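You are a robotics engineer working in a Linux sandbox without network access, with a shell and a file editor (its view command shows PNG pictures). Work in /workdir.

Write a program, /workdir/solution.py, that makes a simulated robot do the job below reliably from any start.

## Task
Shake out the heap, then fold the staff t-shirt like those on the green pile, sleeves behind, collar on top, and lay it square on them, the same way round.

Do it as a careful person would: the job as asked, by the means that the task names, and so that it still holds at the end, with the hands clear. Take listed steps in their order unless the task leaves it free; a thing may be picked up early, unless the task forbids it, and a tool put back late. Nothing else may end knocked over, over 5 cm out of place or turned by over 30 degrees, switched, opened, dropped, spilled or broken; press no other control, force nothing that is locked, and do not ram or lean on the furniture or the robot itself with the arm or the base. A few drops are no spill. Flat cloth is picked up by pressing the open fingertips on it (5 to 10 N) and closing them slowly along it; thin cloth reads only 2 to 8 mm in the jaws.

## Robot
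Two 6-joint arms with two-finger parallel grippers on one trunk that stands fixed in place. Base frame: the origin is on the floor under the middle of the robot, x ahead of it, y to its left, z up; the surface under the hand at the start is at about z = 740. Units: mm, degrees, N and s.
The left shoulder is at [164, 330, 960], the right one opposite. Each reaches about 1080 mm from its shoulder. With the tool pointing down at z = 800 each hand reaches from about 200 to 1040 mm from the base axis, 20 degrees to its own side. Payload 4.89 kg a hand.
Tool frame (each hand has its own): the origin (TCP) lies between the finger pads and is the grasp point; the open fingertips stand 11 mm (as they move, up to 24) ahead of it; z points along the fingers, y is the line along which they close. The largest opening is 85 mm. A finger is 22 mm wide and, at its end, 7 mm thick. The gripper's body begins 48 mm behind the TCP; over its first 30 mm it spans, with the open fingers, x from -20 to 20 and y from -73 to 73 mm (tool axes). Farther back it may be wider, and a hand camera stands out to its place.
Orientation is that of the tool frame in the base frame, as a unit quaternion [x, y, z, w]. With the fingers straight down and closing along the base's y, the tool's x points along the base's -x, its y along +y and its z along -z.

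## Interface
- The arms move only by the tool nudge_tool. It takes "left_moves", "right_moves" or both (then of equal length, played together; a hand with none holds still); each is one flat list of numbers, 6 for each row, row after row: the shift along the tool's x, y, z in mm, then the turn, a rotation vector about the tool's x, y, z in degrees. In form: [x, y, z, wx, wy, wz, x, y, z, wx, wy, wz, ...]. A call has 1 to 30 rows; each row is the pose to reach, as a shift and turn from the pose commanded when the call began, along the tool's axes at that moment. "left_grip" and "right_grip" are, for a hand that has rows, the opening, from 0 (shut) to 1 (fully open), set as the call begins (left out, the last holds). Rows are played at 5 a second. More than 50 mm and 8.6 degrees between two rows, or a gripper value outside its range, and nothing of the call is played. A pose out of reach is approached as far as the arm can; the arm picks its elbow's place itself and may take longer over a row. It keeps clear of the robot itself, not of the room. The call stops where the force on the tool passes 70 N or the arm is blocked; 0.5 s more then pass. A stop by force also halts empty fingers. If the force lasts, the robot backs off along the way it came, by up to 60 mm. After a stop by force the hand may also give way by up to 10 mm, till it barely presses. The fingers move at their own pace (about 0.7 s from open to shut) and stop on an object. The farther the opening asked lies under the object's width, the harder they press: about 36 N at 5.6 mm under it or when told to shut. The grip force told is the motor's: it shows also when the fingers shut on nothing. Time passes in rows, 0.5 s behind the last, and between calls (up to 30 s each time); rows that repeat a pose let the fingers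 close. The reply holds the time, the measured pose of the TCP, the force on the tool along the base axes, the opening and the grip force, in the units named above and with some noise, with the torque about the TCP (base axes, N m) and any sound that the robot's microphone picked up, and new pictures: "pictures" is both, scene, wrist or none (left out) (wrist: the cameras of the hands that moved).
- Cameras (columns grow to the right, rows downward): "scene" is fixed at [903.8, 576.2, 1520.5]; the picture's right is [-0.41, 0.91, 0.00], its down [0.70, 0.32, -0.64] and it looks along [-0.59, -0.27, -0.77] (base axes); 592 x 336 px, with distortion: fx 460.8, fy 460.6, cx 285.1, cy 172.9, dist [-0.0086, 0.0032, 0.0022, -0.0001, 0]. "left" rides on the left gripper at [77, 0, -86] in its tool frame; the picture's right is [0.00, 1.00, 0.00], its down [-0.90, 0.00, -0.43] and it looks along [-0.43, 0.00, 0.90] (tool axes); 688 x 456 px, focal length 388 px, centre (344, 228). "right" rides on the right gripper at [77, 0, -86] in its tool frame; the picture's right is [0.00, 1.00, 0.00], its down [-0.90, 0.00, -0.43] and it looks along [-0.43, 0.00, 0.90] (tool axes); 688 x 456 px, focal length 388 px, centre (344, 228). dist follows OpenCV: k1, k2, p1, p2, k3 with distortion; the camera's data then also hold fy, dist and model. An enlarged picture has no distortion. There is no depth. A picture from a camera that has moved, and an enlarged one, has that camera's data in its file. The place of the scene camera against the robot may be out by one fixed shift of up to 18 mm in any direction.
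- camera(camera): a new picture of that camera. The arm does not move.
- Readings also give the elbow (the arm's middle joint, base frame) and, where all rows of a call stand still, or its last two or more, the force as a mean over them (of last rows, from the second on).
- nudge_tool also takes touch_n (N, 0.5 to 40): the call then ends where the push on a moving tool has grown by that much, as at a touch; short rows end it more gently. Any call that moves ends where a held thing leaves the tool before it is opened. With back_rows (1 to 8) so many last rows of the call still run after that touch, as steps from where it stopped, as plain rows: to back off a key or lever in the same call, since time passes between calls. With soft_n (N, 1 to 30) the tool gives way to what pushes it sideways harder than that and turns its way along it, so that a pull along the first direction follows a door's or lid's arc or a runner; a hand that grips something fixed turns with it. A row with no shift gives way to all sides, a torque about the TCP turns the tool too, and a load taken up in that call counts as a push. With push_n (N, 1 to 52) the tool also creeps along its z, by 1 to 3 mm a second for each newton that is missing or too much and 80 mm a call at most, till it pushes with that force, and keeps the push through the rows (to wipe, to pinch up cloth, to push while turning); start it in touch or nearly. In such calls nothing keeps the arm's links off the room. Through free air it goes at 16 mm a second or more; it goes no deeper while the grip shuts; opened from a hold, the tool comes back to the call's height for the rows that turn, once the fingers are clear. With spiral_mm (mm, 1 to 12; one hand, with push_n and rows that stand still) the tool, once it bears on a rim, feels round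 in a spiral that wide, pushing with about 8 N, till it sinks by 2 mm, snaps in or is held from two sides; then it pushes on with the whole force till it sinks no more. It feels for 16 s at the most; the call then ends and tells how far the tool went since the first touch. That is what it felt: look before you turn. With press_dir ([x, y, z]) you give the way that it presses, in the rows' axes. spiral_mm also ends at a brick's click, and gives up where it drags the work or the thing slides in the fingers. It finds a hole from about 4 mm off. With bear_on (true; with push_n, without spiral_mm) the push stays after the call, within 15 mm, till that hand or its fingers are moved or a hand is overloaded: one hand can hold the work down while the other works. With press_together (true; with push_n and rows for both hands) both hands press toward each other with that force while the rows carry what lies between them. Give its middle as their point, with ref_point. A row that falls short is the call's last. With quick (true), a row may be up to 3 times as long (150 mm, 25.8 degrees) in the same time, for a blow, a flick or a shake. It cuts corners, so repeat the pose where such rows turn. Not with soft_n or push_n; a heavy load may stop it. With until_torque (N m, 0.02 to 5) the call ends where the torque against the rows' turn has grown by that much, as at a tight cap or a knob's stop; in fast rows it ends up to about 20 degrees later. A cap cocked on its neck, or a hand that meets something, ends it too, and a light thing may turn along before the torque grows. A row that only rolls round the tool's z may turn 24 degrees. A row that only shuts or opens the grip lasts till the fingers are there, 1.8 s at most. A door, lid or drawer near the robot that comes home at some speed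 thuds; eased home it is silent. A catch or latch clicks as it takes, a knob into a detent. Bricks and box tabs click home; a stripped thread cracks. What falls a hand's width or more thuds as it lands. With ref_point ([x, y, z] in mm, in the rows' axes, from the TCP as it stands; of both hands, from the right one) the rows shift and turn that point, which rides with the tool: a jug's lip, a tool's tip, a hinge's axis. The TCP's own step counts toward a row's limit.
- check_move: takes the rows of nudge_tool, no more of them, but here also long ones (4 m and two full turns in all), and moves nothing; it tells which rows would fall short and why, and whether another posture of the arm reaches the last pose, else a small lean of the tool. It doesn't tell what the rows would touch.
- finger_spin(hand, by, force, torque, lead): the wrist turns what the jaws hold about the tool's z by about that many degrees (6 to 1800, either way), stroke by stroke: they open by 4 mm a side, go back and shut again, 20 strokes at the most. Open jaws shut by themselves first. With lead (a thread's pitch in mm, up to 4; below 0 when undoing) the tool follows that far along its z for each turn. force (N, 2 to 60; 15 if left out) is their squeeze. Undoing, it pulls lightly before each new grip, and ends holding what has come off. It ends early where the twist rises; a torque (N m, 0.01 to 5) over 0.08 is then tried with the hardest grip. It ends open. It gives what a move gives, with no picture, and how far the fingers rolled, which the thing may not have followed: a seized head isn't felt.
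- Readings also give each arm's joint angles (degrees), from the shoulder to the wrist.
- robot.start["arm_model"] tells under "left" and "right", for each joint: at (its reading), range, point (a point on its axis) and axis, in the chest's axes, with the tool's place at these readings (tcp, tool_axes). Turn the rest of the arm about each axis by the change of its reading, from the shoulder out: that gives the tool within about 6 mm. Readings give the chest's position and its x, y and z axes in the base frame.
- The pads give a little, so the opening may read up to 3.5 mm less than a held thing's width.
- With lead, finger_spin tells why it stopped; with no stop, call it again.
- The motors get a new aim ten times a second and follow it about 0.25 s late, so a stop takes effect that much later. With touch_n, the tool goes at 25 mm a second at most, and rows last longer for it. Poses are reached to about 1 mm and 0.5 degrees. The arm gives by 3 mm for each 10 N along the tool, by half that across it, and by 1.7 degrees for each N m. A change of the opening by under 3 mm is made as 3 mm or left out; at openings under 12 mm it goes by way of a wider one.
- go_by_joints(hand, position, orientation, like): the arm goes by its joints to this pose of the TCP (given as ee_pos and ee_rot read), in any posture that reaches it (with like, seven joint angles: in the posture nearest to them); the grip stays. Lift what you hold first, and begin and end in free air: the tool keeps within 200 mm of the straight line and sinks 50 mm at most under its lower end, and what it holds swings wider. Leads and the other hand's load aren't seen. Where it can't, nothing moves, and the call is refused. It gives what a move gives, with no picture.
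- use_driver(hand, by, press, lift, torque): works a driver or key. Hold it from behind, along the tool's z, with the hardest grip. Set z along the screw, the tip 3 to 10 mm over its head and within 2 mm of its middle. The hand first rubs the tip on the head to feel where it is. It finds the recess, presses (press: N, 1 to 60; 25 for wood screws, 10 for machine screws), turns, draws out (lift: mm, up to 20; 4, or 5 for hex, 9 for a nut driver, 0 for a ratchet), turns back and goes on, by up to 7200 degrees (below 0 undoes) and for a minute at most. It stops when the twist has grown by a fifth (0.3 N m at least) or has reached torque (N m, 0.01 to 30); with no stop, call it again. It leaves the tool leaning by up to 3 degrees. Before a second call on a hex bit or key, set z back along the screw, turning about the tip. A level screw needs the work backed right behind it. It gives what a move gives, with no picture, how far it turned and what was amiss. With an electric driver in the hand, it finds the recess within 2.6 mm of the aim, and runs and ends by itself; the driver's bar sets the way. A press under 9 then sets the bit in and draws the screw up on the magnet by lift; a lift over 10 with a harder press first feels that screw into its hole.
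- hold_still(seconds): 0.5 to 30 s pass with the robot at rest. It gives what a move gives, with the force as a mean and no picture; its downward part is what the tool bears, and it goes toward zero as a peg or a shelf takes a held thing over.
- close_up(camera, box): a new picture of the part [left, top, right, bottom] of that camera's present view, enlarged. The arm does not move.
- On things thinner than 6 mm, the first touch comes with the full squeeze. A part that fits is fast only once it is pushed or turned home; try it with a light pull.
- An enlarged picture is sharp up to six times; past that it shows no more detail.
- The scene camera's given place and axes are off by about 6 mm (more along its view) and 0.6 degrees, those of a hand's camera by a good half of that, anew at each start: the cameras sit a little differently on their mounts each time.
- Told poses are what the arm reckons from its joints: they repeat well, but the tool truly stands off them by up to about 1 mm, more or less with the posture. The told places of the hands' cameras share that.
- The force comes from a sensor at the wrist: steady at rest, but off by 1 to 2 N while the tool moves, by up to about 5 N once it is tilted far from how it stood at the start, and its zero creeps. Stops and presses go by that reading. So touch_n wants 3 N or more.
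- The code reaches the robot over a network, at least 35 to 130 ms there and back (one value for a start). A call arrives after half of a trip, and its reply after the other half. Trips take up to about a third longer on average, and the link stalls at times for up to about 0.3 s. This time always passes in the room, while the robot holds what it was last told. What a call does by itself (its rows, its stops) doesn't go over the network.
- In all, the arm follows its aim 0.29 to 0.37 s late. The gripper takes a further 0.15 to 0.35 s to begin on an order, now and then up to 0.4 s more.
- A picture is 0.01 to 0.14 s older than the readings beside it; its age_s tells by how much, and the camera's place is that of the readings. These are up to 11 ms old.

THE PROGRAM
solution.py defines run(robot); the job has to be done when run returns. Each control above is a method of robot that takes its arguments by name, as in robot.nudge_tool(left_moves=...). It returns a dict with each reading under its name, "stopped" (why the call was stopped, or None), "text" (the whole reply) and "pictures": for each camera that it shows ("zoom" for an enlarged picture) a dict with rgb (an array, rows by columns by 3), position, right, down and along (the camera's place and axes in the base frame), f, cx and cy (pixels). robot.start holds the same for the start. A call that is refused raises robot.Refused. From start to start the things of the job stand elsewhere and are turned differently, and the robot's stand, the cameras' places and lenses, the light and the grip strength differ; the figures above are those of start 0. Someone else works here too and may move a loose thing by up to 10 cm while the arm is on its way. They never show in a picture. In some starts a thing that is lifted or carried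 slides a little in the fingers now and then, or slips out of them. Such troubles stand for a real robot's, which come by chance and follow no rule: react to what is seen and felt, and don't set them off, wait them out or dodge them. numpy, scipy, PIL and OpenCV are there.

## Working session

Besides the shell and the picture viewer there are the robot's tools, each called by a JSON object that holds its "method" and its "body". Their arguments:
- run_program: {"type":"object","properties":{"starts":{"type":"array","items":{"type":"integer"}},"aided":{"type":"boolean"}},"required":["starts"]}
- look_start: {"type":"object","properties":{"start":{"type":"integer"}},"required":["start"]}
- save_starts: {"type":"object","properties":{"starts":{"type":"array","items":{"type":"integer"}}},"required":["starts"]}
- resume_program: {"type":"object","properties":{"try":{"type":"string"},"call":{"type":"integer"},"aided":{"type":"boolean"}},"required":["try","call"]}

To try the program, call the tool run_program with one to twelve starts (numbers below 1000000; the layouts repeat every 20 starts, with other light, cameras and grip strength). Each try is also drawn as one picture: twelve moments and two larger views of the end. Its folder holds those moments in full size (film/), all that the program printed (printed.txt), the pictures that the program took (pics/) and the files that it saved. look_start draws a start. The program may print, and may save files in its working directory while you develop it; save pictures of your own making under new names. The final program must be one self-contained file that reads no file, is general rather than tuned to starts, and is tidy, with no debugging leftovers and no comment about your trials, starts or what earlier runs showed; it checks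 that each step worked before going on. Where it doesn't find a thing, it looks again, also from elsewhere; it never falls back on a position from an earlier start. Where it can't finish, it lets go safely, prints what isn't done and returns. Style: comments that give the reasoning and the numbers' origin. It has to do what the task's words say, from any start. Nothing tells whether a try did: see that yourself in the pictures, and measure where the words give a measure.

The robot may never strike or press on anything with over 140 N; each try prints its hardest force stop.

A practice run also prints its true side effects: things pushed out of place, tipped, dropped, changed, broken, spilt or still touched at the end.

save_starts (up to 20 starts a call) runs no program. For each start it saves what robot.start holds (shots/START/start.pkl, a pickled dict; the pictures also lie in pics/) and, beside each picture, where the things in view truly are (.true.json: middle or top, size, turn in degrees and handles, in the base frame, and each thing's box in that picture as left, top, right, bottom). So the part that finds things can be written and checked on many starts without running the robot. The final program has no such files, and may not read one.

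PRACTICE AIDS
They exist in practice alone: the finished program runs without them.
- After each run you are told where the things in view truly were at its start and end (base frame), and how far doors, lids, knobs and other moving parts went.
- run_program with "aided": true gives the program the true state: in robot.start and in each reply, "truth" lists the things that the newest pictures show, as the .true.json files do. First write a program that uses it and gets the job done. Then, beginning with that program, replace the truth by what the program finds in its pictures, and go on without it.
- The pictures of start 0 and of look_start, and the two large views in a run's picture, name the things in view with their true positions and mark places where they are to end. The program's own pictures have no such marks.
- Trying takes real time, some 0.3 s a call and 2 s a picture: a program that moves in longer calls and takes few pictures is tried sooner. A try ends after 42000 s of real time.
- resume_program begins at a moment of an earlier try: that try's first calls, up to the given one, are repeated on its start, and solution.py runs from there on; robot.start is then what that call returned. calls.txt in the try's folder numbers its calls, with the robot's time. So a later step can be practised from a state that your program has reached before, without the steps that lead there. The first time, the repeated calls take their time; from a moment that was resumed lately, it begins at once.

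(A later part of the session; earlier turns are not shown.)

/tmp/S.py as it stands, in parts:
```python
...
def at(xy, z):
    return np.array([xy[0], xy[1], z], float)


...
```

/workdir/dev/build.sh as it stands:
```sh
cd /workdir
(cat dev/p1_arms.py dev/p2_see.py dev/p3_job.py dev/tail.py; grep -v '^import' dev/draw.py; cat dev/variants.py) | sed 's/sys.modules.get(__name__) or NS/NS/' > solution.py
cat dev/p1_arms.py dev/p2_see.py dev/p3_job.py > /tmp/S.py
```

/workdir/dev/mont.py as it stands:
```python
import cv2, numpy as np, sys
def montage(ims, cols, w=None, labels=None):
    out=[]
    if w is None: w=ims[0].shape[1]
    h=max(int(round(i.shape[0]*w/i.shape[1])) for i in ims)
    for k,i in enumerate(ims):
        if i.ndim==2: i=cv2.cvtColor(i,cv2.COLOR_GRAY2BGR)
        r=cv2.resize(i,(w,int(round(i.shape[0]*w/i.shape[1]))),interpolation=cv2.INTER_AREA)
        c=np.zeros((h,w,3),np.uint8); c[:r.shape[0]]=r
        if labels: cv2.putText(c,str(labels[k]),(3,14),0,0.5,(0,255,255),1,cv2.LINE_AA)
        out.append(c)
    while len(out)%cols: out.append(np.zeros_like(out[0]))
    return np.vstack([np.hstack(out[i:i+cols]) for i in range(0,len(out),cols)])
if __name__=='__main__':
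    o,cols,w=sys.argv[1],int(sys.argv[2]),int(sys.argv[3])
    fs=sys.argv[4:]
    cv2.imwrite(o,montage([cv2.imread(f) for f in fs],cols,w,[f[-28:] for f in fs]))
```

```bash
cd /workdir; head -c 29000 dev/p3_job.py
```

```text
# ------------------------------------------------------------------------------ the job
# The folded size lies between the pile's outline (275 by 348 mm) and its bulk (286 by 372 mm).
FOLDED_LENGTH, FOLDED_HALF = 358.0, 140.0
OPENING = 42.0          # a narrower pinch raises too small a ridge on a single layer
PINCH_REACH = 1005.0    # from the base axis, with the tool pitched by 30 degrees at most
LAY_REACH = 1025.0      # the same where the tool may lean freely
TUNE = dict(touch=62.0, dip=(300.0, 290.0), via=(215.0, 228.0), end=10.0, low=16.0, taut=10.0, shake=False)


class Job:
    def __init__(self, robot):
        self.arms = Arms(robot)
        self.turns = {hand: np.zeros(3) for hand in HANDS}  # how each hand camera sits askew, degrees
        self.edge = None            # x of the table's near edge
        self.pile = None            # pose of the pile's top shirt
        self.top = TABLE + 38       # its height; a first guess of two shirts, measured in calibrate
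        self.tub_side = None        # y of the tub's left rim
        self.grasp = None           # (bearing from the right hand to the left, their yaws) at the last pinch
        self.steps = []             # the names of the steps done so far

    # -------------------------------------------------------------------------- looking
    def view(self, hand):
        return View(self.arms.picture(hand), self.turns[hand])

    def look_from(self, yaws=(0, 0), **places):
        """Opens the hands, takes them to these places with the cameras almost upright, and views."""
        way = {hand: (place, yaw, -8 * along(yaw)) for hand, yaw in zip(HANDS, yaws) if (place := places.get(hand)) is not None}
        self.arms.move(way, dict(way, rows=1), grip={hand: 85 for hand in way})
        self.arms.take_readings(way)
        return [self.view(hand) for hand in way]

    @property
    def side(self):
        """y of the pile's left edge; the free table begins there."""
        return self.pile.world([(u, v) for u in (-143, 143) for v in (30, 350)])[:, 1].max()

    def pile_corners(self, margin):
        return np.array([at(self.pile.world((u, v)), z) for u in (-140 - margin, 140 + margin)
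                         for v in (-margin, 354 + margin) for z in (TABLE, self.top)])

    def find_pile(self, views):
        """The pile is the print with a folded shirt's outline round it. Keeps the last pose if hidden."""
        chart, best = Map(views, self.top), 650     # mm of its 1200 mm outline that must match
        chart.cloth[:int(to_cell((self.edge, 0))[0]) - 10] = False
        for cup, way in chart.prints():
            rim, normals = chart.rim(chart.cloth)
            pose = PILE.refine(PILE.from_print(cup, way), rim, normals, cup)
            if 8 * len(PILE.matched(pose, rim, normals)) > best:
                self.pile, best = pose, 8 * len(PILE.matched(pose, rim, normals))
        return best > 650

    def find_tub(self, views):
        """The tub behind the pile is 100 mm high, and its rim much lighter than the table."""
        red = cv2.GaussianBlur(Map(views, TABLE + 100).rgb[..., 0], (0, 0), 1)
        places = to_mm(np.moveaxis(np.indices(GRID), 0, -1)) - (self.edge, self.side)
        rim = blobs((red > 1.17) & (red - cv2.blur(red, (41, 41)) > 0.08) & (np.abs(places[..., 0] - 480) < 100)
                    & (np.abs(places[..., 1] + 130) < 330), 1500)
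        self.tub_side = points(rim[0])[:, 1].max() if rim else self.side + 70   # unseen: give it ample room
        far, pile = 3000.0, self.pile_corners(0)
        self.arms.solids = [(np.array(low), np.array(high)) for low, high in (
            ((self.edge, -far, 0), (far, far, TABLE)),
            (pile.min(0), pile.max(0)),
            ((self.edge + 410, -far, 0), (far, self.tub_side, TABLE + 100)),
            ((self.edge + 700, -far, 0), (far, far, far)),      # the wall behind the table
            ((-far, -far, 0), (far, self.side - 580, far)))]    # the wall at its right end

    def survey(self):
        """Finds the table's edge, the pile and the tub, if need be from several places."""
        for dx, dy in ((0, 0), (-60, -130), (70, 110), (0, -220)):
            views = self.look_from(left=(470 + dx, 480 + dy, 1320), right=(480 + dx, -100 + dy, 1290))
            self.edge = near_edge(views)
            if self.edge and self.find_pile(views):
                self.find_tub(views)
                if self.calibrate():
                    return
        raise Setback("the green pile was not found")

    def calibrate(self):
        """Both cameras view the pile's cup, then again turned about: what is askew in a camera turns
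        with it, so the sightings give that and the pile's height."""
        cup, sightings = self.pile.world(PILE.cup), []
        for yaws in ((0, 0), (-160, 160)):
            places = {hand: at(cup + 40 * along(yaw) + (0, y), 1240) for hand, yaw, y in zip(HANDS, yaws, (240, -170))}
            for hand, view in zip(HANDS, self.look_from(yaws, **places)):
                seen = [place for place, _ in Map([view], self.top).prints() if norm(place - cup) < 25]
                if seen:
                    sightings.append((HANDS.index(hand), view, unit(view.axes @ (at(seen[0], self.top) - view.position))))

        def misses(x):      # in tenths of a degree; a camera is seldom askew by over 0.4 degrees
            out = [x[3:] / 0.4]
            for k, view, ray in sightings:
                turned = Rot.from_rotvec(x[3 + 3 * k:6 + 3 * k], degrees=True).apply(view.axes @ (x[:3] - view.position))
                out.append(np.degrees(unit(turned) - ray) * 10)
            return np.concatenate(out)

        if len(sightings) < 3:
            return False
        result = optimize.least_squares(misses, np.append(at(cup, self.top), np.zeros(6)))
        if result.cost > 15:
            return False
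        self.top = result.x[2]
        for k, hand in enumerate(HANDS):
            self.turns[hand] = self.turns[hand] + result.x[3 + 3 * k:6 + 3 * k]
        return True

    def look(self):
        """The shirt on the table. The fingers hide the far corners of each picture, so three overlap."""
        x, z = self.edge + 110, 1240
        views = self.look_from(left=(x, self.side + 700, z), right=(x, self.side - 150, z))
        self.find_pile(views[1:])
        self.find_tub(views[1:])
        for places in ((370, 90), (850, 530, 230)):
            for y in places:
                views += self.look_from(left=(x, self.side + y, z))
            chart = Map(views, TABLE + 5, self.pile_corners(12))
            on_table = chart.cloth.copy()
            on_table[:int(to_cell((self.edge, 0))[0])] = False
            found = blobs(on_table, 8000)
            if found:
                return Shirt(chart, found[0], self.edge)
        raise Setback("the shirt is not on the table")

    # -------------------------------------------------------------------------- pinching and carrying
    def parked(self, hand):
        return at((self.edge + 90, self.side + (750 if hand == "left" else -260)), 1220), 0.0

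    def pinch_poses(self, grips, turn=0.0, ends=None, level=TABLE):
        """Poses for grips {hand: (place, bearing to close along, degrees of slack in that)}, or None.
        Only a pitch along the fingers' width lets both tips touch. The wrists must have room to
        turn on by turn degrees on the way to their ends."""
        arms, options, pitches = self.arms, {}, np.arange(-32, 33, 4)
        for hand in HANDS:
            if hand not in grips:
                tip, yaw = arms.now[hand][:2] if hand in arms.holding() else self.parked(hand)
                options[hand] = arms.free_options(hand, tip, yaw, arms.now[hand][2])
                continue
            place, closing, slack = grips[hand]
            options[hand] = []
            for off, half in itertools.product(range(-slack, slack + 1, 15), (-180, 0, 180)):
                yaw = wrap(closing - 90 + off, 180) + half
                # Both fingertips (7 by 22 mm) have to land on the table.
                room = np.abs(along(yaw)) @ (11, OPENING / 2 + 7) + 3
                shift = max(self.edge + room - place[0], 0)
                later = abs(yaw + turn - heading(hand, (ends or {}).get(hand, place)))
                cost = 0.4 * abs(off) + 2 * shift + 0.04 * abs(yaw - arms.now[hand][1]) + 4 * max(later - 150, 0)
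                options[hand] += arms.options(hand, at(place + (shift, 0), level + 15), yaw,
                                              pitches[:, None] * along(yaw), cost + np.abs(pitches))
        poses, fault = best_pair(options)
        return poses if fault < 4 else None

    def pinch(self, poses, hands, level=TABLE):
        """Presses the open fingertips on the cloth, closes them along it, and lifts a little."""
        arms = self.arms

        def above(height, upright=False, **pace):
            way = {}
            for hand in hands:
                tip, yaw, lean = poses[hand]
                # The open tips stand 2 mm short of the shut ones; a pitched finger meets with its corner.
                tip = at(tip, level + height - 2.5 + 11 * np.sin(np.radians(norm(lean))))
                way[hand] = (tip, yaw) if upright else (tip, yaw, lean)
            return dict(way, **pace)

        arms.move(dict(poses, **above(130, upright=True)), above(40, speed=400), above(40), grip={hand: OPENING for hand in hands})
        arms.take_readings(hands)
        arms.move(above(12, speed=150), above(0, speed=40))
        # The rows that bob by 3 mm let the fingers shut without the call waiting on them.
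        arms.move(above(3, rows=2), above(0, rows=2), above(3, rows=2), above(40, speed=120), grip={hand: 0 for hand in hands})
        if not set(hands) <= set(arms.holding()):
            raise Setback("a pinch came up empty")
        self.grasp = (bearing(arms.tip("left") - arms.tip("right")), {hand: arms.now[hand][1] for hand in HANDS})

    def release(self, opening=40):
        hands = self.arms.holding()
        now = {hand: self.arms.now[hand] for hand in hands}
        rise = [{hand: (tip + height * UP, yaw, lean)[:n] for hand, (tip, yaw, lean) in now.items()}
                for height, n in ((2, 3), (20, 3), (100, 2))]
        self.arms.move(dict(rise[0], rows=2), dict(rise[1], speed=50), dict(rise[2], speed=250),
                       grip={hand: opening for hand in hands})

    def line(self, middle, way, span, z, grasp=None, **pace):
        """A way point for both hands, span apart along a bearing; the tools turn with that line."""
        first, yaws = grasp or self.grasp
        return dict({hand: (at(middle + sign * span / 2 * along(way), z), yaws[hand] + way - first)
                     for hand, sign in zip(HANDS, (0.5 + 0.5, -1))}, **dict({"speed": 450}, **pace))

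    def held_line(self):
        left, right = (self.arms.tip(hand)[:2] for hand in HANDS)
        return (left + right) / 2, norm(left - right)

    def hang(self, right_y, height, stretch=None):
        """Lifts what both hands hold and hangs it in front of the table's edge. The span grows by
        stretch or, where the cloth between the hands is of unknown length, till it pulls."""
        start, span = self.held_line()
        first = 90 + wrap(self.grasp[0] - 90)
        self.grasp = (first, self.grasp[1])
        span += stretch or 0
        middle = np.array([self.edge - 45, right_y + span / 2 + (0 if stretch else 20)])
        ways = [self.line(start + share * (middle - start), first + turned * (90 - first), span, TABLE + z)
                for share, turned, z in ((0.15, 0.1, 0.55 * height), (0.6, 0.75, height + 20), (1, 1, height))]
        self.arms.move(*ways)
        if not stretch:
            self.arms.move(self.line(middle, 90, span + 150, TABLE + height, speed=20), touch_n=3.5)
        self.note("hang")

    def drag(self, right_end, way, low):
        """Draws the hanging cloth over the table's edge, which smooths it, and lets go."""
        start, span = self.held_line()
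        end = right_end + span / 2 * along(way)
        start = np.array([start[0], end[1]])
        near = start + 105 / (end[0] - start[0]) * (end - start)
        self.arms.move(self.line(start, 90, span, TABLE + min(200, 0.35 * (end[0] - start[0]))),
                       self.line(near, 90 + 0.2 * (way - 90), span, TABLE + low + 50, speed=300),
                       self.line(end - (20, 0), way, span, TABLE + low + 20, speed=300),
                       self.line(end, way, span, TABLE + low, speed=100))
        self.note("laid")
        self.release(30 if low < 12 else 40)

    def right_end(self, x, y, reach):
        """The right hand's goal this far from the edge and the pile, kept clear of the tub and in reach."""
        y = max(self.side + y, self.tub_side + 75)
        return np.array([min(self.edge + x, BASE["right"][0] + np.sqrt(reach ** 2 - (y - BASE["right"][1]) ** 2)), y])

    # -------------------------------------------------------------------------- the steps
    def draw_out(self, shake):
        """Hangs the shirt from the left hand and draws it out along the table. Its lowest corner
        trails last; returns the grip for that, and its distance from the hand."""
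        arms, yaw = self.arms, self.arms.now["left"][1]
        top = at((self.edge + 130, self.side + 70), TABLE + 830)     # the shirt's diagonal is 790 mm
        end = at((self.edge + 430, min(self.side + 900, 1030)), TABLE + 60)
        ways = [dict(left=(at((arms.tip("left") + top) / 2, TABLE + 480), yaw), right=self.parked("right")), dict(left=(top, 0))]
        if shake:
            ways += [dict(left=(top - drop * UP, 0), speed=700) for drop in (110, 110, 0, 0) * 2]
        arms.move(*ways)
        eye = at((self.edge + 130, self.side + 110), 1180)
        arms.move(dict(left=(top + 0.5 * (end - top), 0), speed=480), dict(left=(end, 0), right=(eye, 65), speed=480))
        chart = Map([self.view("right")], TABLE + 5, self.pile_corners(12))
        found = blobs(chart.cloth, 4000)
        if not found:
            raise Setback("the shirt's tail was not seen")
        cloth = points(found[0])
        cloth = cloth[cloth[:, 0] > self.edge]
        tail = grip_at(cloth, cloth[np.argmax(distances(cloth, end[:2]))])
        self.note("tail", chart, tail[0])
        return tail, norm(at(tail[0], TABLE) - end)

    def shake_out(self, shirt):
        """Works from any tip to two opposite corners, and lays the shirt folded along that diagonal."""
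        sleeves = [shirt.sleeve_grip(side) for side in (1, -1)] if shirt.known else []
        grips = [grip for grip in sleeves if grip] + shirt.tips()
        skip = self.steps[-3:].count("setback")     # after a miss, try another tip
        for needed in (650, 600, 560, 0):           # mm; the diagonal less two insets and some slack
            poses = next(filter(None, (self.pinch_poses({"left": (*grip, 45)}) for grip in grips[skip:] + grips)), None)
            if not poses:
                raise Setback("no tip of the shirt is in reach")
            self.pinch(poses, ["left"])
            tail, length = self.draw_out(shake=needed == 650)
            poses = length > needed and self.pinch_poses({"right": (*tail, 45)}, turn=90 - bearing(self.arms.tip("left")[:2] - tail[0]))
            if poses:
                break
            self.release()
            grips, skip = [tail], 0
        else:
            raise Setback("the shirt's tail is out of the right hand's reach")
        self.pinch(poses, ["right"])
        end = self.right_end(460, 60, PINCH_REACH)
        self.hang(end[1], 500)      # the larger half is 460 mm deep
        self.drag(end, 84, 30)

    def side_grips(self, shirt):
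        """Poses for a sleeve in the left hand and the hem corner under it in the right, and the
        bearing at which that line leaves the hem square to the table's edge."""
        for side in sorted((1, -1), key=lambda side: -shirt.found((side * 200, 0), (side * 400, 700))):
            sleeve, hem = shirt.sleeve_grip(side), shirt.hem_grip(side)
            if sleeve and hem and shirt.found((side * 200, 280), (side * 290, 660)) >= 120:
                turn = wrap(90 - bearing(sleeve[0] - hem[0]))
                poses = abs(turn) < 130 and self.pinch_poses({"left": (*sleeve, 45), "right": (*hem, 45)}, turn)
                if poses:
                    across, down = np.abs(shirt.pose.own(sleeve[0])) - (HEM - 17)
                    return poses, 90 - np.degrees(np.arctan2(across, -down))
        return None

    def lay_by_side(self, poses, way):
        """Hung by one side the shirt falls open; it is laid along the table, hem to the right."""
        self.pinch(poses, HANDS)
        end = self.right_end(470, 60, PINCH_REACH)
        self.hang(end[1], 680)      # it is 730 mm from cuff to cuff
        self.drag(end, way, 25)

    def hem_grips(self, shirt):
        """Poses for the hem's corners, in the hands that bring the print to face the robot."""
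        if not (shirt.face_down or shirt.face_up and shirt.spread > 0.8):
            return None
        left, right = (shirt.hem_grip(side * (1 if shirt.face_up else -1)) for side in (-1, 1))
        if not (left and right) or norm(left[0] - right[0]) < 300:
            return None
        turn = wrap(90 - bearing(left[0] - right[0]))
        return abs(turn) < 130 and self.pinch_poses({"left": (*left, 60), "right": (*right, 60)}, turn)

    def lay_by_hem(self, poses):
        """Lays the shirt print up with its hem far; the collar may hang over the table's edge."""
        self.pinch(poses, HANDS)
        end = self.right_end(560, 100, LAY_REACH + 15)
        self.hang(end[1], 640)
        self.drag(end, 90, 25)

    def waist_grips(self, shirt):
        """Poses for the two ends of the line where the shirt is to be folded across, if it lies fit for that."""
        if not (shirt.face_up and shirt.covers(215, 150, 600) > 0.97):
            return None
        v = FOLDED_LENGTH + 4       # the fold's bend takes up that much
        sides = [shirt.edge_line((side, 0), [(side * 200, v - 60), (side * 290, v + 60)]) for side in (-1, 1)]
        if not all(sides) or min(side[0] for side in sides) < 222:
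            return None
        # The word runs along the knit, so it tells the line even where the cloth lies sheared.
        pose = SHIRT.from_print(shirt.printed.world(SHIRT.cup), shirt.printed.way + 0.4 * wrap(shirt.pose.way - shirt.printed.way))
        middle = pose.own(shirt.pose.world((0, v)))[0]
        left, right = (pose.world((middle + side * (found[0] - 17), v)) for side, found in zip((-1, 1), sides))
        return abs(wrap(pose.way)) < 60 and self.pinch_poses({"left": (left, pose.way, 0), "right": (right, pose.way, 0)}, -wrap(pose.way))

    def fold_hem_under(self, poses):
        """Hung by the waist and drawn over the edge, the shirt lands on its own lower half."""
        self.pinch(poses, HANDS)
        end = self.right_end(375, 140, LAY_REACH)
        self.hang(end[1], 380, stretch=TUNE["taut"])
        self.drag(end, 90, 10)

    def packet(self, shirt):
        """The pose and length of a shirt with its hem folded under, if that fold is good."""
        fold = shirt.face_up and shirt.edge_line((0, 1), [(-200, 300), (200, 420)])
        if not fold:
            return None
        pose = SHIRT.from_print(shirt.pose.world(SHIRT.cup), shirt.pose.way + fold[1] / 2)
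        own = pose.own(shirt.cloth)
        collar = own[np.abs(own[:, 0]) < FOLDED_HALF, 1].min()
        self.say("packet: length %.0f, collar %.0f, skew %.1f, waviness %.1f" % (fold[0] - collar, collar, fold[1], fold[2]))
        if abs(fold[0] - collar - FOLDED_LENGTH) > 22 or abs(fold[1]) > 5 or shirt.covers(FOLDED_HALF + 60, 80, 320) < 0.98:
            return None
        return pose, collar, fold[0]

    def lay_on_pile(self, pose, collar, fold):
        """Lifts the packet by the line of one side fold, so that this sleeve hangs behind. The other
        sleeve is set down first, and the body is laid back over it: that makes the second side fold."""
        arms, plans = self.arms, []
        side = 1 if pose.axes[0][1] < 0 else -1     # the side that both arms reach
        rows = np.array([88.0, fold - 14])          # 88: inside the hem, so that the pinch takes both layers
        places = pose.world([(side * (FOLDED_HALF + 7), v) for v in rows])  # 7: half of the fold's bend
        span = rows[1] - rows[0] + TUNE["taut"]
        centre = self.pile.world((side * FOLDED_HALF, 171 + rows.mean() - (collar + fold) / 2))
        inward = -side * self.pile.axes[0]
        for order in (1, -1):                       # either hand may take the collar's end
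            left, right = places[::order]
            first = 90 + wrap(bearing(left - right) - 90)
            last = 90 + wrap(self.pile.way + 90 + 90 * order - 90)
            poses = self.pinch_poses({"left": (left, first + 90, 15), "right": (right, first + 90, 15)},
                                     last - first, {hand: centre + 280 * inward for hand in HANDS})
            if not poses:
                continue
            grasp, start = (first, {hand: poses[hand][1] for hand in HANDS}), places.mean(0)

            def over(inset, height, **pace):
                return self.line(centre + inset * inward, last, span, self.top + height, grasp, **pace)

            hang = centre + TUNE["touch"] * inward
            carry = [self.line(start + share * (hang - start), first + turned * (last - first), span, self.top + z, grasp)
                     for share, turned, z in ((0.1, 0.06, 260), (0.35, 0.2, 540), (0.6, 0.5, 540), (1, 0.83, 530))]
            carry += [over(TUNE["touch"], 520)]
            if TUNE["shake"]:
                carry += [over(TUNE["touch"], z, speed=600) for z in (600, 600, 520, 520) * 2]
            carry += [over(TUNE["touch"], 520, rows=4)]
            dip = [over(TUNE["touch"], 498, speed=200), over(*TUNE["dip"], speed=250)]
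            lay = [over(*TUNE["via"], speed=250), over(TUNE["end"], 42, speed=200), over(TUNE["end"], TUNE["low"], speed=100)]
            planned, fault = arms.plan(carry + dip + lay, poses)
            leaning = np.mean([norm(row[hand][2]) for row in planned[-15:] for hand in HANDS])
            plans.append((3 * fault + leaning + sum(norm(poses[hand][2]) for hand in HANDS) / 4, order, poses, carry, dip, lay))
            self.say("order %d fault %.0f leaning %.0f" % (order, fault, leaning))
        if not plans:
            raise Setback("the packet is out of reach")
        _, _, poses, carry, dip, lay = min(plans)
        self.pinch(poses, HANDS)
        arms.move(*carry)
        self.note("hang")
        arms.move(*dip)
        self.note("dip")
        arms.move(*lay)
        self.note("laid")
        self.release(30)

    def inspect(self):
        centre = self.pile.world((0, 171))
        views = self.look_from(left=at(centre + (-20, 330), 1240), right=at(centre + (40, 0), 1290))
        self.note("final", Map(views[1:], self.top + 20))
        return True

    def recover(self):
        """Puts what is still held down on the free part of the table."""
        arms = self.arms
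        held = arms.holding()
        if len(held) == 2:
            arms.move(dict(right=(arms.tip("right") + 2 * UP, arms.now["right"][1]), rows=3), grip={"right": 40})
        hand = held[0] if held else None
        up = {h: (at(arms.tip(h), max(arms.tip(h)[2], TABLE + (560 if h == hand else 300))), arms.now[h][1]) for h in HANDS}
        arms.move(dict(up, speed=350))
        if hand:
            y = self.side + (450 if hand == "left" else 190)
            idle = {h: self.parked(h) for h in HANDS if h != hand}
            arms.move(dict(idle, **{hand: (at((self.edge + 250, y), TABLE + 750), 0)}),
                      {hand: (at((self.edge + 330, y + (300 if hand == "left" else 0)), TABLE + 80), 0), "speed": 400})
            self.release()

    def step(self):
        """Looks, and does the latest step that the shirt lies fit for. Returns that step's name."""
        shirt = self.look()
        self.note("look", shirt.chart, shirt=shirt)
        recent = self.steps[-3:]
        if "fold_hem_under" in recent and "lay_on_pile" not in recent and (packet := self.packet(shirt)):
            self.lay_on_pile(*packet)
            return "lay_on_pile"
        if shirt.known:
            if poses := self.waist_grips(shirt):
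                self.fold_hem_under(poses)
                return "fold_hem_under"
            if recent.count("lay_by_hem") < 2 and (poses := self.hem_grips(shirt)):
                self.lay_by_hem(poses)
                return "lay_by_hem"
            if recent.count("lay_by_side") < 2 and (grips := self.side_grips(shirt)):
                self.lay_by_side(*grips)
                return "lay_by_side"
        self.shake_out(shirt)
        return "shake_out"

    def work(self):
        self.survey()
        while len(self.steps) < 30:
            try:
                self.steps.append(self.step())
                self.say("done: " + self.steps[-1])
                if self.steps[-1] == "lay_on_pile" and self.inspect():
                    return True
            except Setback as setback:
                self.say("Setback: %s" % setback)
                self.steps.append("setback")
                try:
                    self.recover()
                except Setback as another:
                    self.say("Setback: %s" % another)
        return False

    def say(self, text):
        print(text)

    def note(self, *what, **more):
        pass


def run(robot):
    Job(robot).work()
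```

```bash
cd /workdir; cat dev/tail.py dev/variants.py dev/draw.py; cat dev/world.py; nproc; free -g
```

```text
# ================================================================ development only
import os, sys, time, pickle, traceback
class TimeUp(Exception): pass
class Spy:
    def __init__(s,robot):
        s.r=robot; s.start=robot.start; s.Refused=robot.Refused; s.out=open('log.txt','w'); s.t0=time.time(); s.n=0; s.log=[]; s.t=0; s.truth=None; s.limit=1e9
    def nudge_tool(s,**k):
        if s.t>s.limit: raise TimeUp()
        l=s.r.nudge_tool(**k); s.n+=1; s.t=l['t']
        names=[f.name for f in traceback.extract_stack()[-4:-2]]
        n=len(k.get('left_moves',k.get('right_moves')))//6
        def lean(h): return round(np.degrees(np.arccos(np.clip(-Rot.from_quat(l[h+'_ee_rot']).apply(UP)[2],-1,1))))
        print(f"[{s.n} {names[-1]} {n}] t={l['t']:.1f} real={time.time()-s.t0:.0f}",*[f"{h[0]}:{np.round(l[h+'_ee_pos']).astype(int).tolist()} L{lean(h)} F{l[h+'_force']} w{l[h+'_grip_width']}" for h in HANDS],file=s.out,flush=True)
        ex=[x for x in l['text'].split('\n') if x and not x.startswith(('left_','right_','chest','t:','stops so')) and 'joints allow' not in x]
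        if ex or l['stopped']: print('    ',l['stopped'],ex,file=s.out,flush=True)
        return l
    def camera(s,camera,tag=''):
        r=s.r.camera(camera=camera); s.n+=1
        for t in r.get('truth') or []:
            if 'staff' in t['name']: s.truth=t
        p=dict(r['pictures'][camera]); s.log.append((tag,camera,s.n,{k:v for k,v in p.items() if k!='rgb'},cv2.imencode('.png',p['rgb'])[1],r.get('truth'))); return r
class DevJob(Job):
    def __init__(s,spy):
        super().__init__(spy); s.spy=spy; s.k=0; s.states=[]
    def say(s,text): print(text); print('  '+text,file=s.spy.out,flush=True)
    def save(s): pickle.dump((s.spy.log,s.states),open('log.pkl','wb'))
    def note(s,tag,chart=None,mark=None,shirt=None):
        spy=s.spy
        s.states.append(dict(tag=tag,n=spy.n,edge=s.edge,top=s.top,pile=(s.pile.neck,s.pile.way),turns=dict(s.turns),tub=s.tub_side,steps=list(s.steps),now=dict(s.arms.now),tune=dict(TUNE)))
        if chart is None:
            for c in (('scene',) if tag!='laid' else ())+tuple(HANDS if len(s.steps) and s.steps[-1] in('lay_by_hem','fold_hem_under') else ()): spy.camera(c,tag)
            return
        marks=[]; lines=[(s.pile.world(PILE.corners),(255,128,0))]; dots=[]
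        if tag=='final': spy.camera('scene',tag)
        t=spy.truth
        if t:
            print('   truth',{k:t[k] for k in t if k not in('name','box')},file=spy.out,flush=True)
            marks+=[(q,'HHSSN'[k]+str(k)) for k,q in enumerate(t['own_corners']+[t['neck']])]
        if mark is not None: marks.append((mark,'tail'))
        if shirt is not None:
            ps=shirt.pose; lines.append((ps.world(SHIRT.corners),(0,0,255))); dots=ps.world(shirt.matched)
            s.say(f"look: edge {s.edge:.0f} pile {s.pile.world((0,170)).round()} {s.pile.way:.1f} top {s.top:.0f} tub {s.tub_side-s.side:.0f}; shirt {ps.neck.round()} way {ps.way:.1f} matched {8*len(shirt.matched)} spill {shirt.spill:.0f} spread {shirt.spread:.2f} up {shirt.face_up} down {shirt.face_down} known {shirt.known}")
        s.k+=1; cv2.imwrite(f'v{s.k:02d}_{tag}.png',show(sys.modules.get(__name__) or NS,chart,marks,lines,dots,box=(s.edge-60,s.edge+720,s.side-340,s.side+1000))); s.save()
class NS:
    to_cell=staticmethod(to_cell)
def run(robot):
    spy=Spy(robot); spy.limit=LIMIT; job=DevJob(spy)
    try: seed=int(os.getcwd().split('start')[-1])
    except ValueError: seed=0
    TUNE.update(VARIANTS[seed%len(VARIANTS)]); job.say(str(TUNE))
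    try: job.work()
    except TimeUp: job.say('time up')
    except Exception: job.say(traceback.format_exc())
    finally: job.say(f'turns {job.turns}'); job.save()
LIMIT=235
VARIANTS=[dict(),dict(shake=True),dict(dip=(335.,300.),touch=55.)]
import numpy as np, cv2
def show(S,m,marks=(),lines=(),dots=(),box=(200,1200,-450,1150),zoom=1):
    im=np.clip(m.rgb*165*m.seen[...,None],0,255).astype(np.uint8)[:,:,::-1].copy()
    a=S.to_cell([box[0],box[2]]).astype(int); b=S.to_cell([box[1],box[3]]).astype(int)
    im=im[max(a[0],0):b[0],max(a[1],0):b[1]][::-1,::-1].copy()
    im=cv2.resize(im,None,fx=zoom,fy=zoom,interpolation=cv2.INTER_LINEAR)
    def pf(p):
        c=S.to_cell(np.asarray(p,float)[...,:2]); return np.stack([(b[1]-1-c[...,1]+.5)*zoom-.5,(b[0]-1-c[...,0]+.5)*zoom-.5],-1)
    px=lambda p:tuple(int(round(v)) for v in pf(p))
    for l,col in lines: cv2.polylines(im,[np.round(pf(l)*8).astype(np.int32)],True,col,1,cv2.LINE_AA,3)
    for x in range(-(-int(box[0])//100)*100,int(box[1]),100): cv2.putText(im,str(x),(2,px((x,0))[1]+4),0,.3,(0,255,255))
    for y in range(-(-int(box[2])//100)*100,int(box[3]),100): cv2.putText(im,str(y),(px((0,y))[0]-10,im.shape[0]-3),0,.3,(0,255,255))
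    for p in dots: cv2.circle(im,px(p),1,(0,255,255),-1)
    for p,t in marks: cv2.circle(im,px(p),2,(255,0,255),-1); cv2.putText(im,str(t),(px(p)[0]+4,px(p)[1]-2),0,.4,(255,0,255))
    return im
"""geometric stand-in: renders a pattern folded along the held line; checks reach, joint 6, gap"""
import pickle, numpy as np, sys, os, json, glob, cv2, importlib.util, time
from scipy.spatial.transform import Rotation as Rot
sys.path[:0]=['/workdir/dev','/tmp']
import S
from core import gap, extension, heading, wrap, HANDS
X0={0:370,1:420,2:370,3:370,4:320,5:370,6:470,7:270,8:370,9:320,10:370,11:320,12:370,13:470,14:370,15:270,16:370,17:370,18:420,19:320}
TUB={0:17,1:66,2:63,4:17,5:-61,6:44,7:11,9:-6,12:-50,14:-91,15:24,18:9}
GREEN=(62,128,86)
def texture(poly,cupv,front):
    im=np.zeros((800,800,4),np.uint8); cv2.fillPoly(im,[np.round(poly+[400,50]).astype(np.int32)],GREEN+(255,))
    if front:
        c=int(cupv+50); cv2.rectangle(im,(373,c-33),(427,c+24),(240,235,220,255),-1); cv2.rectangle(im,(384,c-15),(416,c+15),(230,170,100,255),-1)
        for u in range(330,470,12): cv2.rectangle(im,(u,c+37),(u+7,c+63),(240,235,220,255),-1)
    return im
TEX={f:texture(S.SHIRT.corners,228,f) for f in (0,1)}; PTEX=texture(S.PILE.corners,229,1)
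class World:
    class Refused(Exception): pass
    def __init__(s,start,seed=0):
        s.rng=np.random.default_rng(seed*100+start)
        s.start=pickle.load(open(f'/workdir/shots/{start}/start.pkl','rb')); s.r=dict(s.start); s.r['stopped']=None; s.r['text']=''
        T=[t for f in glob.glob(f'/workdir/shots/{start}/pics/*.true.json') for t in json.load(open(f))['things']]
        t=max([t for t in T if 'folded' in t['name']],key=lambda t:t['centre'][2]); way=t['yaw']-90
        s.pile=S.Pose(np.array(t['centre'][:2])-170*S.along(way),way); s.x0=X0[start]; s.tub=t['centre'][1]+143+TUB.get(start,30)
        c=np.array([t for t in T if 'staff' in t['name']][0]['centre'][:2])
        s.blob=(np.array([c+(100+25*(k%2))*S.along(45*k) for k in range(8)]),None); s.layers=[]; s.held={}; s.final=None
        s.err={h:(Rot.from_rotvec(s.rng.normal(0,.2,3),degrees=True),s.rng.normal(0,2,3)) for h in HANDS}; s.warn=[]; s.maxlean=0
    def tip(s,h): return np.array(s.r[h+'_ee_pos'])+Rot.from_quat(s.r[h+'_ee_rot']).apply([0,0,24])
    def material(s,p):
        if s.blob is not None:
            if s.blob[1] is not None and np.linalg.norm(p-s.blob[1][0])<70: return s.blob[1][1],s.rng.choice([-1,1])
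            return [np.array(q,float) for q in ((0,300),(100,500),(-345,165),(70,15),(225,648))][s.rng.integers(5)],1
        for A,b,cut in s.layers[::-1]:
            uv=np.linalg.solve(A,p-b)
            if cv2.pointPolygonTest(S.SHIRT.corners.astype(np.float32),tuple(map(float,uv)),True)>-8 and (uv-cut[0])@cut[1]>=-18: return uv,-np.sign(np.linalg.det(A))*-1
        return None
    def far(s,uv):
        C=[np.array(q,float) for q in ((345,165),(-345,165),(225,648),(-225,648))]; return max(C,key=lambda c:np.linalg.norm(c-uv))
    def nudge_tool(s,**k):
        r=dict(s.r); n=0; P={h:[(np.array(r[h+'_ee_pos']),Rot.from_quat(r[h+'_ee_rot']))]*30 for h in HANDS}; r['stopped']=None
        opening=[h for h in s.held if k.get(h+'_grip',0)>0]
        if len(opening)==2:
            L,R=s.tip('left'),s.tip('right'); (a,f),(b,_)=s.held['left'],s.held['right']
            if L[2]>785 and R[1]<s.pile.neck[1]+200 and L[1]<s.pile.neck[1]+200: s.final=(L,R,a,b)
            d=S.unit((L-R)[:2]); e=S.unit(a-b); nw=np.array([-d[1],d[0]]); nm=np.array([-e[1],e[0]])*f
            mid=(L+R)[:2]/2-12*nw; mm=(a+b)/2; s.layers=[]; s.blob=None
            for sg in (-1,1):
                A=np.outer(d,e)+np.outer(nw,nm*sg); s.layers.append((A,mid-A@mm,(mm,nm*sg)))
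            if s.final: s.layers=s.layers[1:]
        for h in opening: s.held.pop(h)
        for h in HANDS:
            if h+'_moves' not in k: continue
            M=np.reshape(k[h+'_moves'],(-1,6)); n=len(M); assert 1<=n<=30
            if k.get('touch_n'):
                want=np.linalg.norm(s.held['left'][0]-s.held['right'][0])+8; now=np.linalg.norm(np.subtract(s.r['left_ee_pos'],s.r['right_ee_pos']))
                step=2*np.linalg.norm(M[0,:3]); n=int(np.clip((want-now)/step,1,n)); M=M[:n]; r['stopped']='touch'
            if k.get(h+'_grip',1)==0 and h not in s.held:
                m=s.material(s.tip(h)[:2])
                if m is not None: s.held[h]=m
                if s.tip(h)[2]>748: s.warn.append(f'HIGH {s.tip(h)}')
            p0=np.array(r[h+'_ee_pos']); R0=Rot.from_quat(r[h+'_ee_rot']); pp,RR=p0,R0; f=3 if k.get('quick') else 1
            for i,m in enumerate(M):
                p=p0+R0.apply(m[:3]); R=R0*Rot.from_rotvec(m[3:],degrees=True); w=[]
                if np.linalg.norm(p-pp)>50*f or np.degrees((RR.inv()*R).magnitude())>8.6*f: w.append('ROW TOO LONG')
                if extension(h,p,R)>806: w.append(f'REACH {extension(h,p,R):.0f}')
                y=R.apply([0,1,0]); q6=wrap(np.degrees(np.arctan2(y[1],y[0]))-90-heading(h,p-242*R.apply([0,0,1])))
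                if abs(q6)>172: w.append(f'Q6 {q6:.0f}')
                if w: s.warn.append(f'{w} {h} {np.round(p)} t{r["t"]:.0f}')
                pp,RR=p,R; P[h][i]=(p,R)
            r[h+'_ee_pos']=list(pp); r[h+'_ee_rot']=list(RR.as_quat())
            if h+'_grip' in k: r[h+'_grip_width']=3. if h in s.held else 85*k[h+'_grip']
        g=[gap(P['left'][i],P['right'][i]) for i in range(n)]
        if min(g)<22: s.warn.append(f'GAP {min(g):.0f} row {np.argmin(g)}/{n} t{r["t"]:.0f}')
        r['t']+=n/5+.6; s.r=r
        if list(s.held)==['left'] and s.tip('left')[2]<820 and s.tip('left')[1]>s.pile.neck[1]+850 and 'right_moves' in k and n>6 and 'right_grip' not in k:
            uv=s.held['left'][0]; c=s.far(uv); L=np.linalg.norm(c-uv)-30; e=s.tip('left')[:2]; d=-S.along(70); w=S.along(160)
            s.blob=(np.array([e,e+d*L*.6+w*80,e+d*(L+22),e+d*L*.6-w*80]),(e+d*L,c)); s.layers=[]
        return r
    def camera(s,camera):
        if camera=='scene': return dict(s.r,pictures={camera:s.start['pictures'][camera]})
        p=np.array(s.r[camera+'_ee_pos']); R=Rot.from_quat(s.r[camera+'_ee_rot']); ax=np.array([[0,1,0],[-.9,0,-.43],[-.43,0,.9]]); ax=ax/np.linalg.norm(ax,axis=1,keepdims=True)
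        told=dict(position=p+R.apply([77,0,-86]),right=R.apply(ax[0]),down=R.apply(ax[1]),along=R.apply(ax[2]),f=388.,cx=344.,cy=228.)
        E,dp=s.err[camera]; C=p+R.apply(np.array([77,0,-86])+dp); M=np.array([[388,0,344],[0,388,228],[0,0,1]])@(R*E).apply(ax)
        im=np.full((456,688,3),60,np.uint8)
        def paste(tex,A,b,z):
            H=M@np.column_stack([[*A[:,0],0],[*A[:,1],0],S.at(b,z)-C]); w=cv2.warpPerspective(tex,H,(688,456)); a=w[...,3:]/255.
            im[:]=(im*(1-a)+w[...,:3]).clip(0,255)
        def poly(P,z,col):
            lo=P.min(0)-4; t=np.zeros(tuple((np.ptp(P,axis=0)[::-1]/2+6).astype(int))+(4,),np.uint8); cv2.fillPoly(t,[np.round((P-lo)/2).astype(np.int32)],col+(255,)); paste(t,2*np.eye(2),lo,z)
        box=lambda a,b,c,d:np.array([(a,c),(b,c),(b,d),(a,d)],float)
        poly(box(s.x0,s.x0+700,-500,1200),740,(165,165,165)); poly(box(s.x0+430,s.x0+660,s.tub-300,s.tub),840,(235,228,215))
        if s.blob is not None: poly(s.blob[0],745,GREEN)
        A=s.pile.axes.T; paste(PTEX,A,s.pile.neck-A@[400,50],778)
        for A,b,cut in s.layers:
            t=TEX[int(np.linalg.det(A)>0)].copy(); U,V=np.meshgrid(np.arange(800)-400,np.arange(800)-50); t[(U-cut[0][0])*cut[1][0]+(V-cut[0][1])*cut[1][1]<0]=0
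            t[A[0,0]*U+A[0,1]*V+b[0]<s.x0-6]=0
            paste(t,A,b-A@[400,50],798 if s.final else 745)
        return dict(s.r,pictures={camera:dict(told,rgb=im)})
if __name__=='__main__':
    seed=int(sys.argv[1])
    for st in map(int,sys.argv[2:]):
        d=f'/tmp/fk/start{st}'; os.makedirs(d,exist_ok=True); os.chdir(d); [os.remove(f) for f in glob.glob('v*.png')]
        spec=importlib.util.spec_from_file_location('solution','/workdir/solution.py'); m=importlib.util.module_from_spec(spec); spec.loader.exec_module(m); m.LIMIT=400
        w=World(st,seed); t=time.time(); so=sys.stdout; sys.stdout=open('printed.txt','w'); m.run(w); sys.stdout.close(); sys.stdout=so
        out=open('printed.txt').read().split('\n')
        print('==',st,f't={w.r["t"]:.0f} cpu={time.time()-t:.0f}',[l.replace('done: ','') for l in out if l and not l.startswith(('look','{','turns'))])
        if w.final: print('   final',[(w.pile.own(p[:2]).round(),uv.round()) for p,uv in zip(w.final[:2],w.final[2:])])
        for x in w.warn[:8]: print('   ',x)
2
               total        used        free      shared  buff/cache   available
Mem:               3           0           3           0           0           3
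Swap:              0           0           0
```

```bash
cd /workdir; python - <<'E'
s=open('dev/p3_job.py').read()
s=s.replace("left=at(centre + (-20, 330), 1240), right=at(centre + (40, 0), 1290))","left=at(centre + (-50, 400), 1230), right=at(centre + (-50, 0), 1230))")
s=s.replace("(0.5 + 0.5, -1)","(1, -1)")
open('dev/p3_job.py','w').write(s)
E
sh dev/build.sh; (python dev/world.py 0 0 1 2 3 4 5 6 7 8 9 > /tmp/a.txt 2>&1 & python dev/world.py 0 10 11 12 13 14 15 16 17 18 19 > /tmp/b.txt 2>&1; wait); cat /tmp/a.txt /tmp/b.txt
```

```text
== 0 t=137 cpu=7 ['shake_out', 'lay_by_side', 'lay_by_hem', 'fold_hem_under', 'packet: length 362, collar 1, skew 0.3, waviness 1.0', 'order 1 fault 1 leaning 4', 'order -1 fault 0 leaning 0', 'lay_on_pile']
   final [(array([130., 342.]), array([146., 349.])), (array([129.,  71.]), array([147.,  88.]))]
== 1 t=401 cpu=17 ['shake_out', 'shake_out', 'shake_out', 'shake_out', 'shake_out', 'shake_out', 'shake_out', 'shake_out', 'shake_out', 'shake_out', 'shake_out', 'time up']
== 2 t=123 cpu=7 ['shake_out', 'lay_by_side', 'lay_by_hem', 'fold_hem_under', 'packet: length 365, collar 1, skew -0.2, waviness 0.4', 'order 1 fault 0 leaning 8', 'order -1 fault 2 leaning 3', 'lay_on_pile']
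   final [(array([130., 345.]), array([148., 352.])), (array([130.,  71.]), array([148.,  88.]))]
== 3 t=123 cpu=7 ['shake_out', 'lay_by_side', 'lay_by_hem', 'fold_hem_under', 'packet: length 361, collar 2, skew -0.1, waviness 0.0', 'order 1 fault 0 leaning 4', 'order -1 fault 0 leaning 0', 'lay_on_pile']
   final [(array([130., 343.]), array([147., 348.])), (array([129.,  72.]), array([146.,  87.]))]
== 4 t=159 cpu=8 ['shake_out', 'shake_out', 'lay_by_side', 'lay_by_hem', 'fold_hem_under', 'packet: length 362, collar 2, skew 0.3, waviness 0.8', 'order 1 fault 0 leaning 3', 'order -1 fault 0 leaning 1', 'lay_on_pile']
   final [(array([130., 341.]), array([145., 349.])), (array([128.,  70.]), array([146.,  88.]))]
== 5 t=137 cpu=7 ['shake_out', 'lay_by_side', 'lay_by_hem', 'fold_hem_under', 'packet: length 361, collar 2, skew 0.0, waviness 0.0', 'order 1 fault 0 leaning 4', 'order -1 fault 0 leaning 1', 'lay_on_pile']
   final [(array([130., 344.]), array([147., 348.])), (array([131.,  73.]), array([147.,  87.]))]
== 6 t=401 cpu=17 ['shake_out', 'shake_out', 'shake_out', 'shake_out', 'shake_out', 'shake_out', 'shake_out', 'shake_out', 'shake_out', 'shake_out', 'shake_out', 'time up']
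    ['REACH 821'] left [ 673.  116. 1264.] t1
    ['REACH 821'] left [ 673.  116. 1264.] t1
== 7 t=145 cpu=7 ['shake_out', 'lay_by_side', 'lay_by_side', 'lay_by_hem', 'fold_hem_under', 'packet: length 363, collar 1, skew -0.1, waviness 0.0', 'order 1 fault 2 leaning 7', 'order -1 fault 0 leaning 6', 'lay_on_pile']
   final [(array([130., 343.]), array([147., 349.])), (array([129.,  71.]), array([147.,  88.]))]
    ['Q6 177'] right [ 393. -383. 1264.] t3
    ['Q6 177'] right [ 393. -383. 1264.] t3
== 8 t=170 cpu=7 ['shake_out', 'shake_out', 'lay_by_side', 'lay_by_hem', 'fold_hem_under', 'packet: length 363, collar 1, skew -0.2, waviness 0.0', 'order 1 fault 2 leaning 6', 'order -1 fault 0 leaning 3', 'lay_on_pile']
   final [(array([130., 344.]), array([148., 350.])), (array([131.,  72.]), array([147.,  88.]))]
== 9 t=124 cpu=6 ['shake_out', 'lay_by_side', 'lay_by_hem', 'fold_hem_under', 'packet: length 360, collar 2, skew -0.2, waviness 1.0', 'order 1 fault 1 leaning 4', 'order -1 fault 0 leaning 1', 'lay_on_pile']
   final [(array([130., 342.]), array([148., 347.])), (array([131.,  72.]), array([147.,  87.]))]
== 10 t=125 cpu=7 ['shake_out', 'lay_by_side', 'lay_by_hem', 'fold_hem_under', 'packet: length 361, collar 1, skew -0.3, waviness 0.0', 'order 1 fault 2 leaning 4', 'order -1 fault 0 leaning 1', 'lay_on_pile']
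   final [(array([130., 343.]), array([147., 346.])), (array([130.,  73.]), array([147.,  87.]))]
== 11 t=123 cpu=6 ['shake_out', 'lay_by_side', 'lay_by_hem', 'fold_hem_under', 'packet: length 361, collar 1, skew 0.1, waviness 0.0', 'order 1 fault 0 leaning 4', 'order -1 fault 4 leaning 3', 'lay_on_pile']
   final [(array([130.,  72.]), array([147.,  88.])), (array([130., 342.]), array([147., 348.]))]
== 12 t=124 cpu=7 ['shake_out', 'lay_by_side', 'lay_by_hem', 'fold_hem_under', 'packet: length 359, collar 1, skew -0.2, waviness 0.0', 'order 1 fault 2 leaning 4', 'order -1 fault 0 leaning 1', 'lay_on_pile']
   final [(array([130., 341.]), array([147., 345.])), (array([130.,  73.]), array([147.,  87.]))]
== 13 t=403 cpu=17 ['shake_out', 'shake_out', 'shake_out', 'shake_out', 'shake_out', 'shake_out', 'shake_out', 'shake_out', 'shake_out', 'shake_out', 'shake_out', 'time up']
== 14 t=404 cpu=23 ['shake_out', 'shake_out', 'lay_by_side', 'lay_by_hem', 'fold_hem_under', 'packet: length 365, collar 1, skew -0.2, waviness 0.7', 'Setback: the packet is out of reach', 'packet: length 365, collar 1, skew -0.2, waviness 0.7', 'Setback: the packet is out of reach', 'packet: length 365, collar 1, skew -0.2, waviness 0.7', 'Setback: the packet is out of reach', 'shake_out', 'lay_by_side', 'lay_by_hem', 'fold_hem_under', 'packet: length 365, collar 1, skew -0.1, waviness 0.7', 'Setback: the packet is out of reach', 'packet: length 365, collar 1, skew -0.1, waviness 0.7', 'Setback: the packet is out of reach', 'packet: length 365, collar 1, skew -0.1, waviness 0.7', 'Setback: the packet is out of reach', 'shake_out', 'lay_by_side', 'lay_by_hem', 'fold_hem_under', 'packet: length 365, collar 1, skew -0.2, waviness 0.8', 'Setback: the packet is out of reach', 'packet: length 365, collar 1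, skew -0.2, waviness 0.8', 'Setback: the packet is out of reach', 'packet: length 365, collar 1, skew -0.2, waviness 0.8', 'Setback: the packet is out of reach', 'time up']
== 15 t=157 cpu=7 ['shake_out', 'shake_out', 'lay_by_side', 'lay_by_hem', 'fold_hem_under', 'packet: length 363, collar 2, skew 0.3, waviness 0.7', 'order 1 fault 1 leaning 3', 'order -1 fault 0 leaning 1', 'lay_on_pile']
   final [(array([130., 344.]), array([146., 350.])), (array([130.,  72.]), array([147.,  88.]))]
== 16 t=138 cpu=6 ['shake_out', 'lay_by_side', 'lay_by_hem', 'fold_hem_under', 'packet: length 359, collar 2, skew 0.4, waviness 0.2', 'order 1 fault 0 leaning 4', 'order -1 fault 0 leaning 1', 'lay_on_pile']
   final [(array([130., 341.]), array([146., 347.])), (array([129.,  71.]), array([147.,  87.]))]
== 17 t=124 cpu=6 ['shake_out', 'lay_by_side', 'lay_by_hem', 'fold_hem_under', 'packet: length 363, collar 1, skew -0.1, waviness 0.0', 'order 1 fault 1 leaning 4', 'order -1 fault 0 leaning 2', 'lay_on_pile']
   final [(array([130., 344.]), array([147., 350.])), (array([130.,  72.]), array([147.,  88.]))]
== 18 t=124 cpu=6 ['shake_out', 'lay_by_side', 'lay_by_hem', 'fold_hem_under', 'packet: length 363, collar 1, skew 0.0, waviness 0.6', 'order 1 fault 0 leaning 8', 'order -1 fault 0 leaning 3', 'lay_on_pile']
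   final [(array([130., 345.]), array([148., 350.])), (array([131.,  72.]), array([148.,  88.]))]
== 19 t=125 cpu=5 ['shake_out', 'lay_by_side', 'lay_by_hem', 'fold_hem_under', 'packet: length 361, collar 1, skew 0.2, waviness 0.0', 'order 1 fault 0 leaning 4', 'order -1 fault 0 leaning 3', 'lay_on_pile']
   final [(array([130., 342.]), array([147., 347.])), (array([130.,  73.]), array([147.,  87.]))]
```

```bash
cd /workdir; for s in 1 6 14; do head -12 /tmp/fk/start$s/printed.txt; done; python dev/mont.py /tmp/m.png 3 560 /tmp/fk/start1/v0[3-5]*.png /tmp/fk/start6/v0[3-5]*.png $(ls /tmp/fk/start14/v*look.png | sed -n 4,6p)
```

```text
{'touch': 62.0, 'dip': (300.0, 290.0), 'via': (215.0, 228.0), 'end': 10.0, 'low': 16.0, 'taut': 10.0, 'shake': True}
look: edge 419 pile [ 634. -147.] -179.0 top 779 tub 66; shirt [822. 888.] way 270.0 matched 328 spill 0 spread 0.11 up False down False known False
done: shake_out
look: edge 419 pile [ 634. -147.] -179.0 top 779 tub 66; shirt [560. 333.] way 34.1 matched 1248 spill 0 spread 0.71 up False down False known True
done: shake_out
look: edge 419 pile [ 634. -147.] -178.9 top 779 tub 66; shirt [595. 757.] way -45.1 matched 1272 spill 0 spread 0.72 up True down False known True
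done: shake_out
look: edge 419 pile [ 634. -147.] -178.9 top 779 tub 66; shirt [603. 761.] way 314.2 matched 1232 spill 0 spread 0.71 up False down False known True
done: shake_out
look: edge 419 pile [ 634. -147.] -178.9 top 779 tub 66; shirt [602. 761.] way 314.2 matched 1232 spill 0 spread 0.71 up False down False known True
done: shake_out
look: edge 419 pile [ 634. -147.] -178.9 top 779 tub 66; shirt [603. 762.] way 314.2 matched 1232 spill 0 spread 0.71 up False down False known True
{'touch': 62.0, 'dip': (300.0, 290.0), 'via': (215.0, 228.0), 'end': 10.0, 'low': 16.0, 'taut': 10.0, 'shake': False}
look: edge 473 pile [ 684. -124.] -179.8 top 779 tub 45; shirt [ 858. -207.] way 90.2 matched 344 spill 0 spread 0.13 up False down False known False
done: shake_out
look: edge 473 pile [ 684. -124.] -179.7 top 779 tub 45; shirt [622. 764.] way -46.3 matched 1176 spill 0 spread 0.70 up True down False known True
done: shake_out
look: edge 473 pile [ 684. -124.] -179.7 top 779 tub 45; shirt [618. 759.] way 314.2 matched 1192 spill 0 spread 0.70 up False down False known True
done: shake_out
look: edge 473 pile [ 684. -124.] -179.7 top 779 tub 45; shirt [618. 761.] way 314.2 matched 1192 spill 0 spread 0.70 up False down False known True
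done: shake_out
look: edge 473 pile [ 684. -124.] -179.7 top 779 tub 45; shirt [619. 762.] way 314.1 matched 1192 spill 0 spread 0.70 up False down False known True
done: shake_out
look: edge 473 pile [ 684. -124.] -179.7 top 779 tub 45; shirt [618. 761.] way 314.1 matched 1192 spill 0 spread 0.70 up False down False known True
{'touch': 55.0, 'dip': (335.0, 300.0), 'via': (215.0, 228.0), 'end': 10.0, 'low': 16.0, 'taut': 10.0, 'shake': False}
look: edge 364 pile [577.  35.] -178.7 top 779 tub -93; shirt [1176.  208.] way 179.6 matched 336 spill 0 spread 0.14 up False down False known False
done: shake_out
look: edge 364 pile [577.  35.] -178.8 top 779 tub -93; shirt [498. 431.] way 34.0 matched 1280 spill 0 spread 0.71 up False down False known True
done: shake_out
look: edge 364 pile [577.  35.] -178.8 top 779 tub -93; shirt [535. 856.] way -45.4 matched 1272 spill 0 spread 0.71 up True down False known True
done: lay_by_side
look: edge 364 pile [577.  35.] -178.8 top 779 tub -93; shirt [608. 885.] way 269.6 matched 1568 spill 0 spread 1.00 up False down True known True
done: lay_by_hem
look: edge 364 pile [577.  35.] -178.8 top 779 tub -93; shirt [191. 530.] way -1.4 matched 1456 spill 0 spread 1.00 up True down False known True
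done: fold_hem_under
look: edge 364 pile [577.  35.] -178.8 top 779 tub -93; shirt [389. 552.] way 0.2 matched 1184 spill 0 spread 0.53 up True down False known True
```

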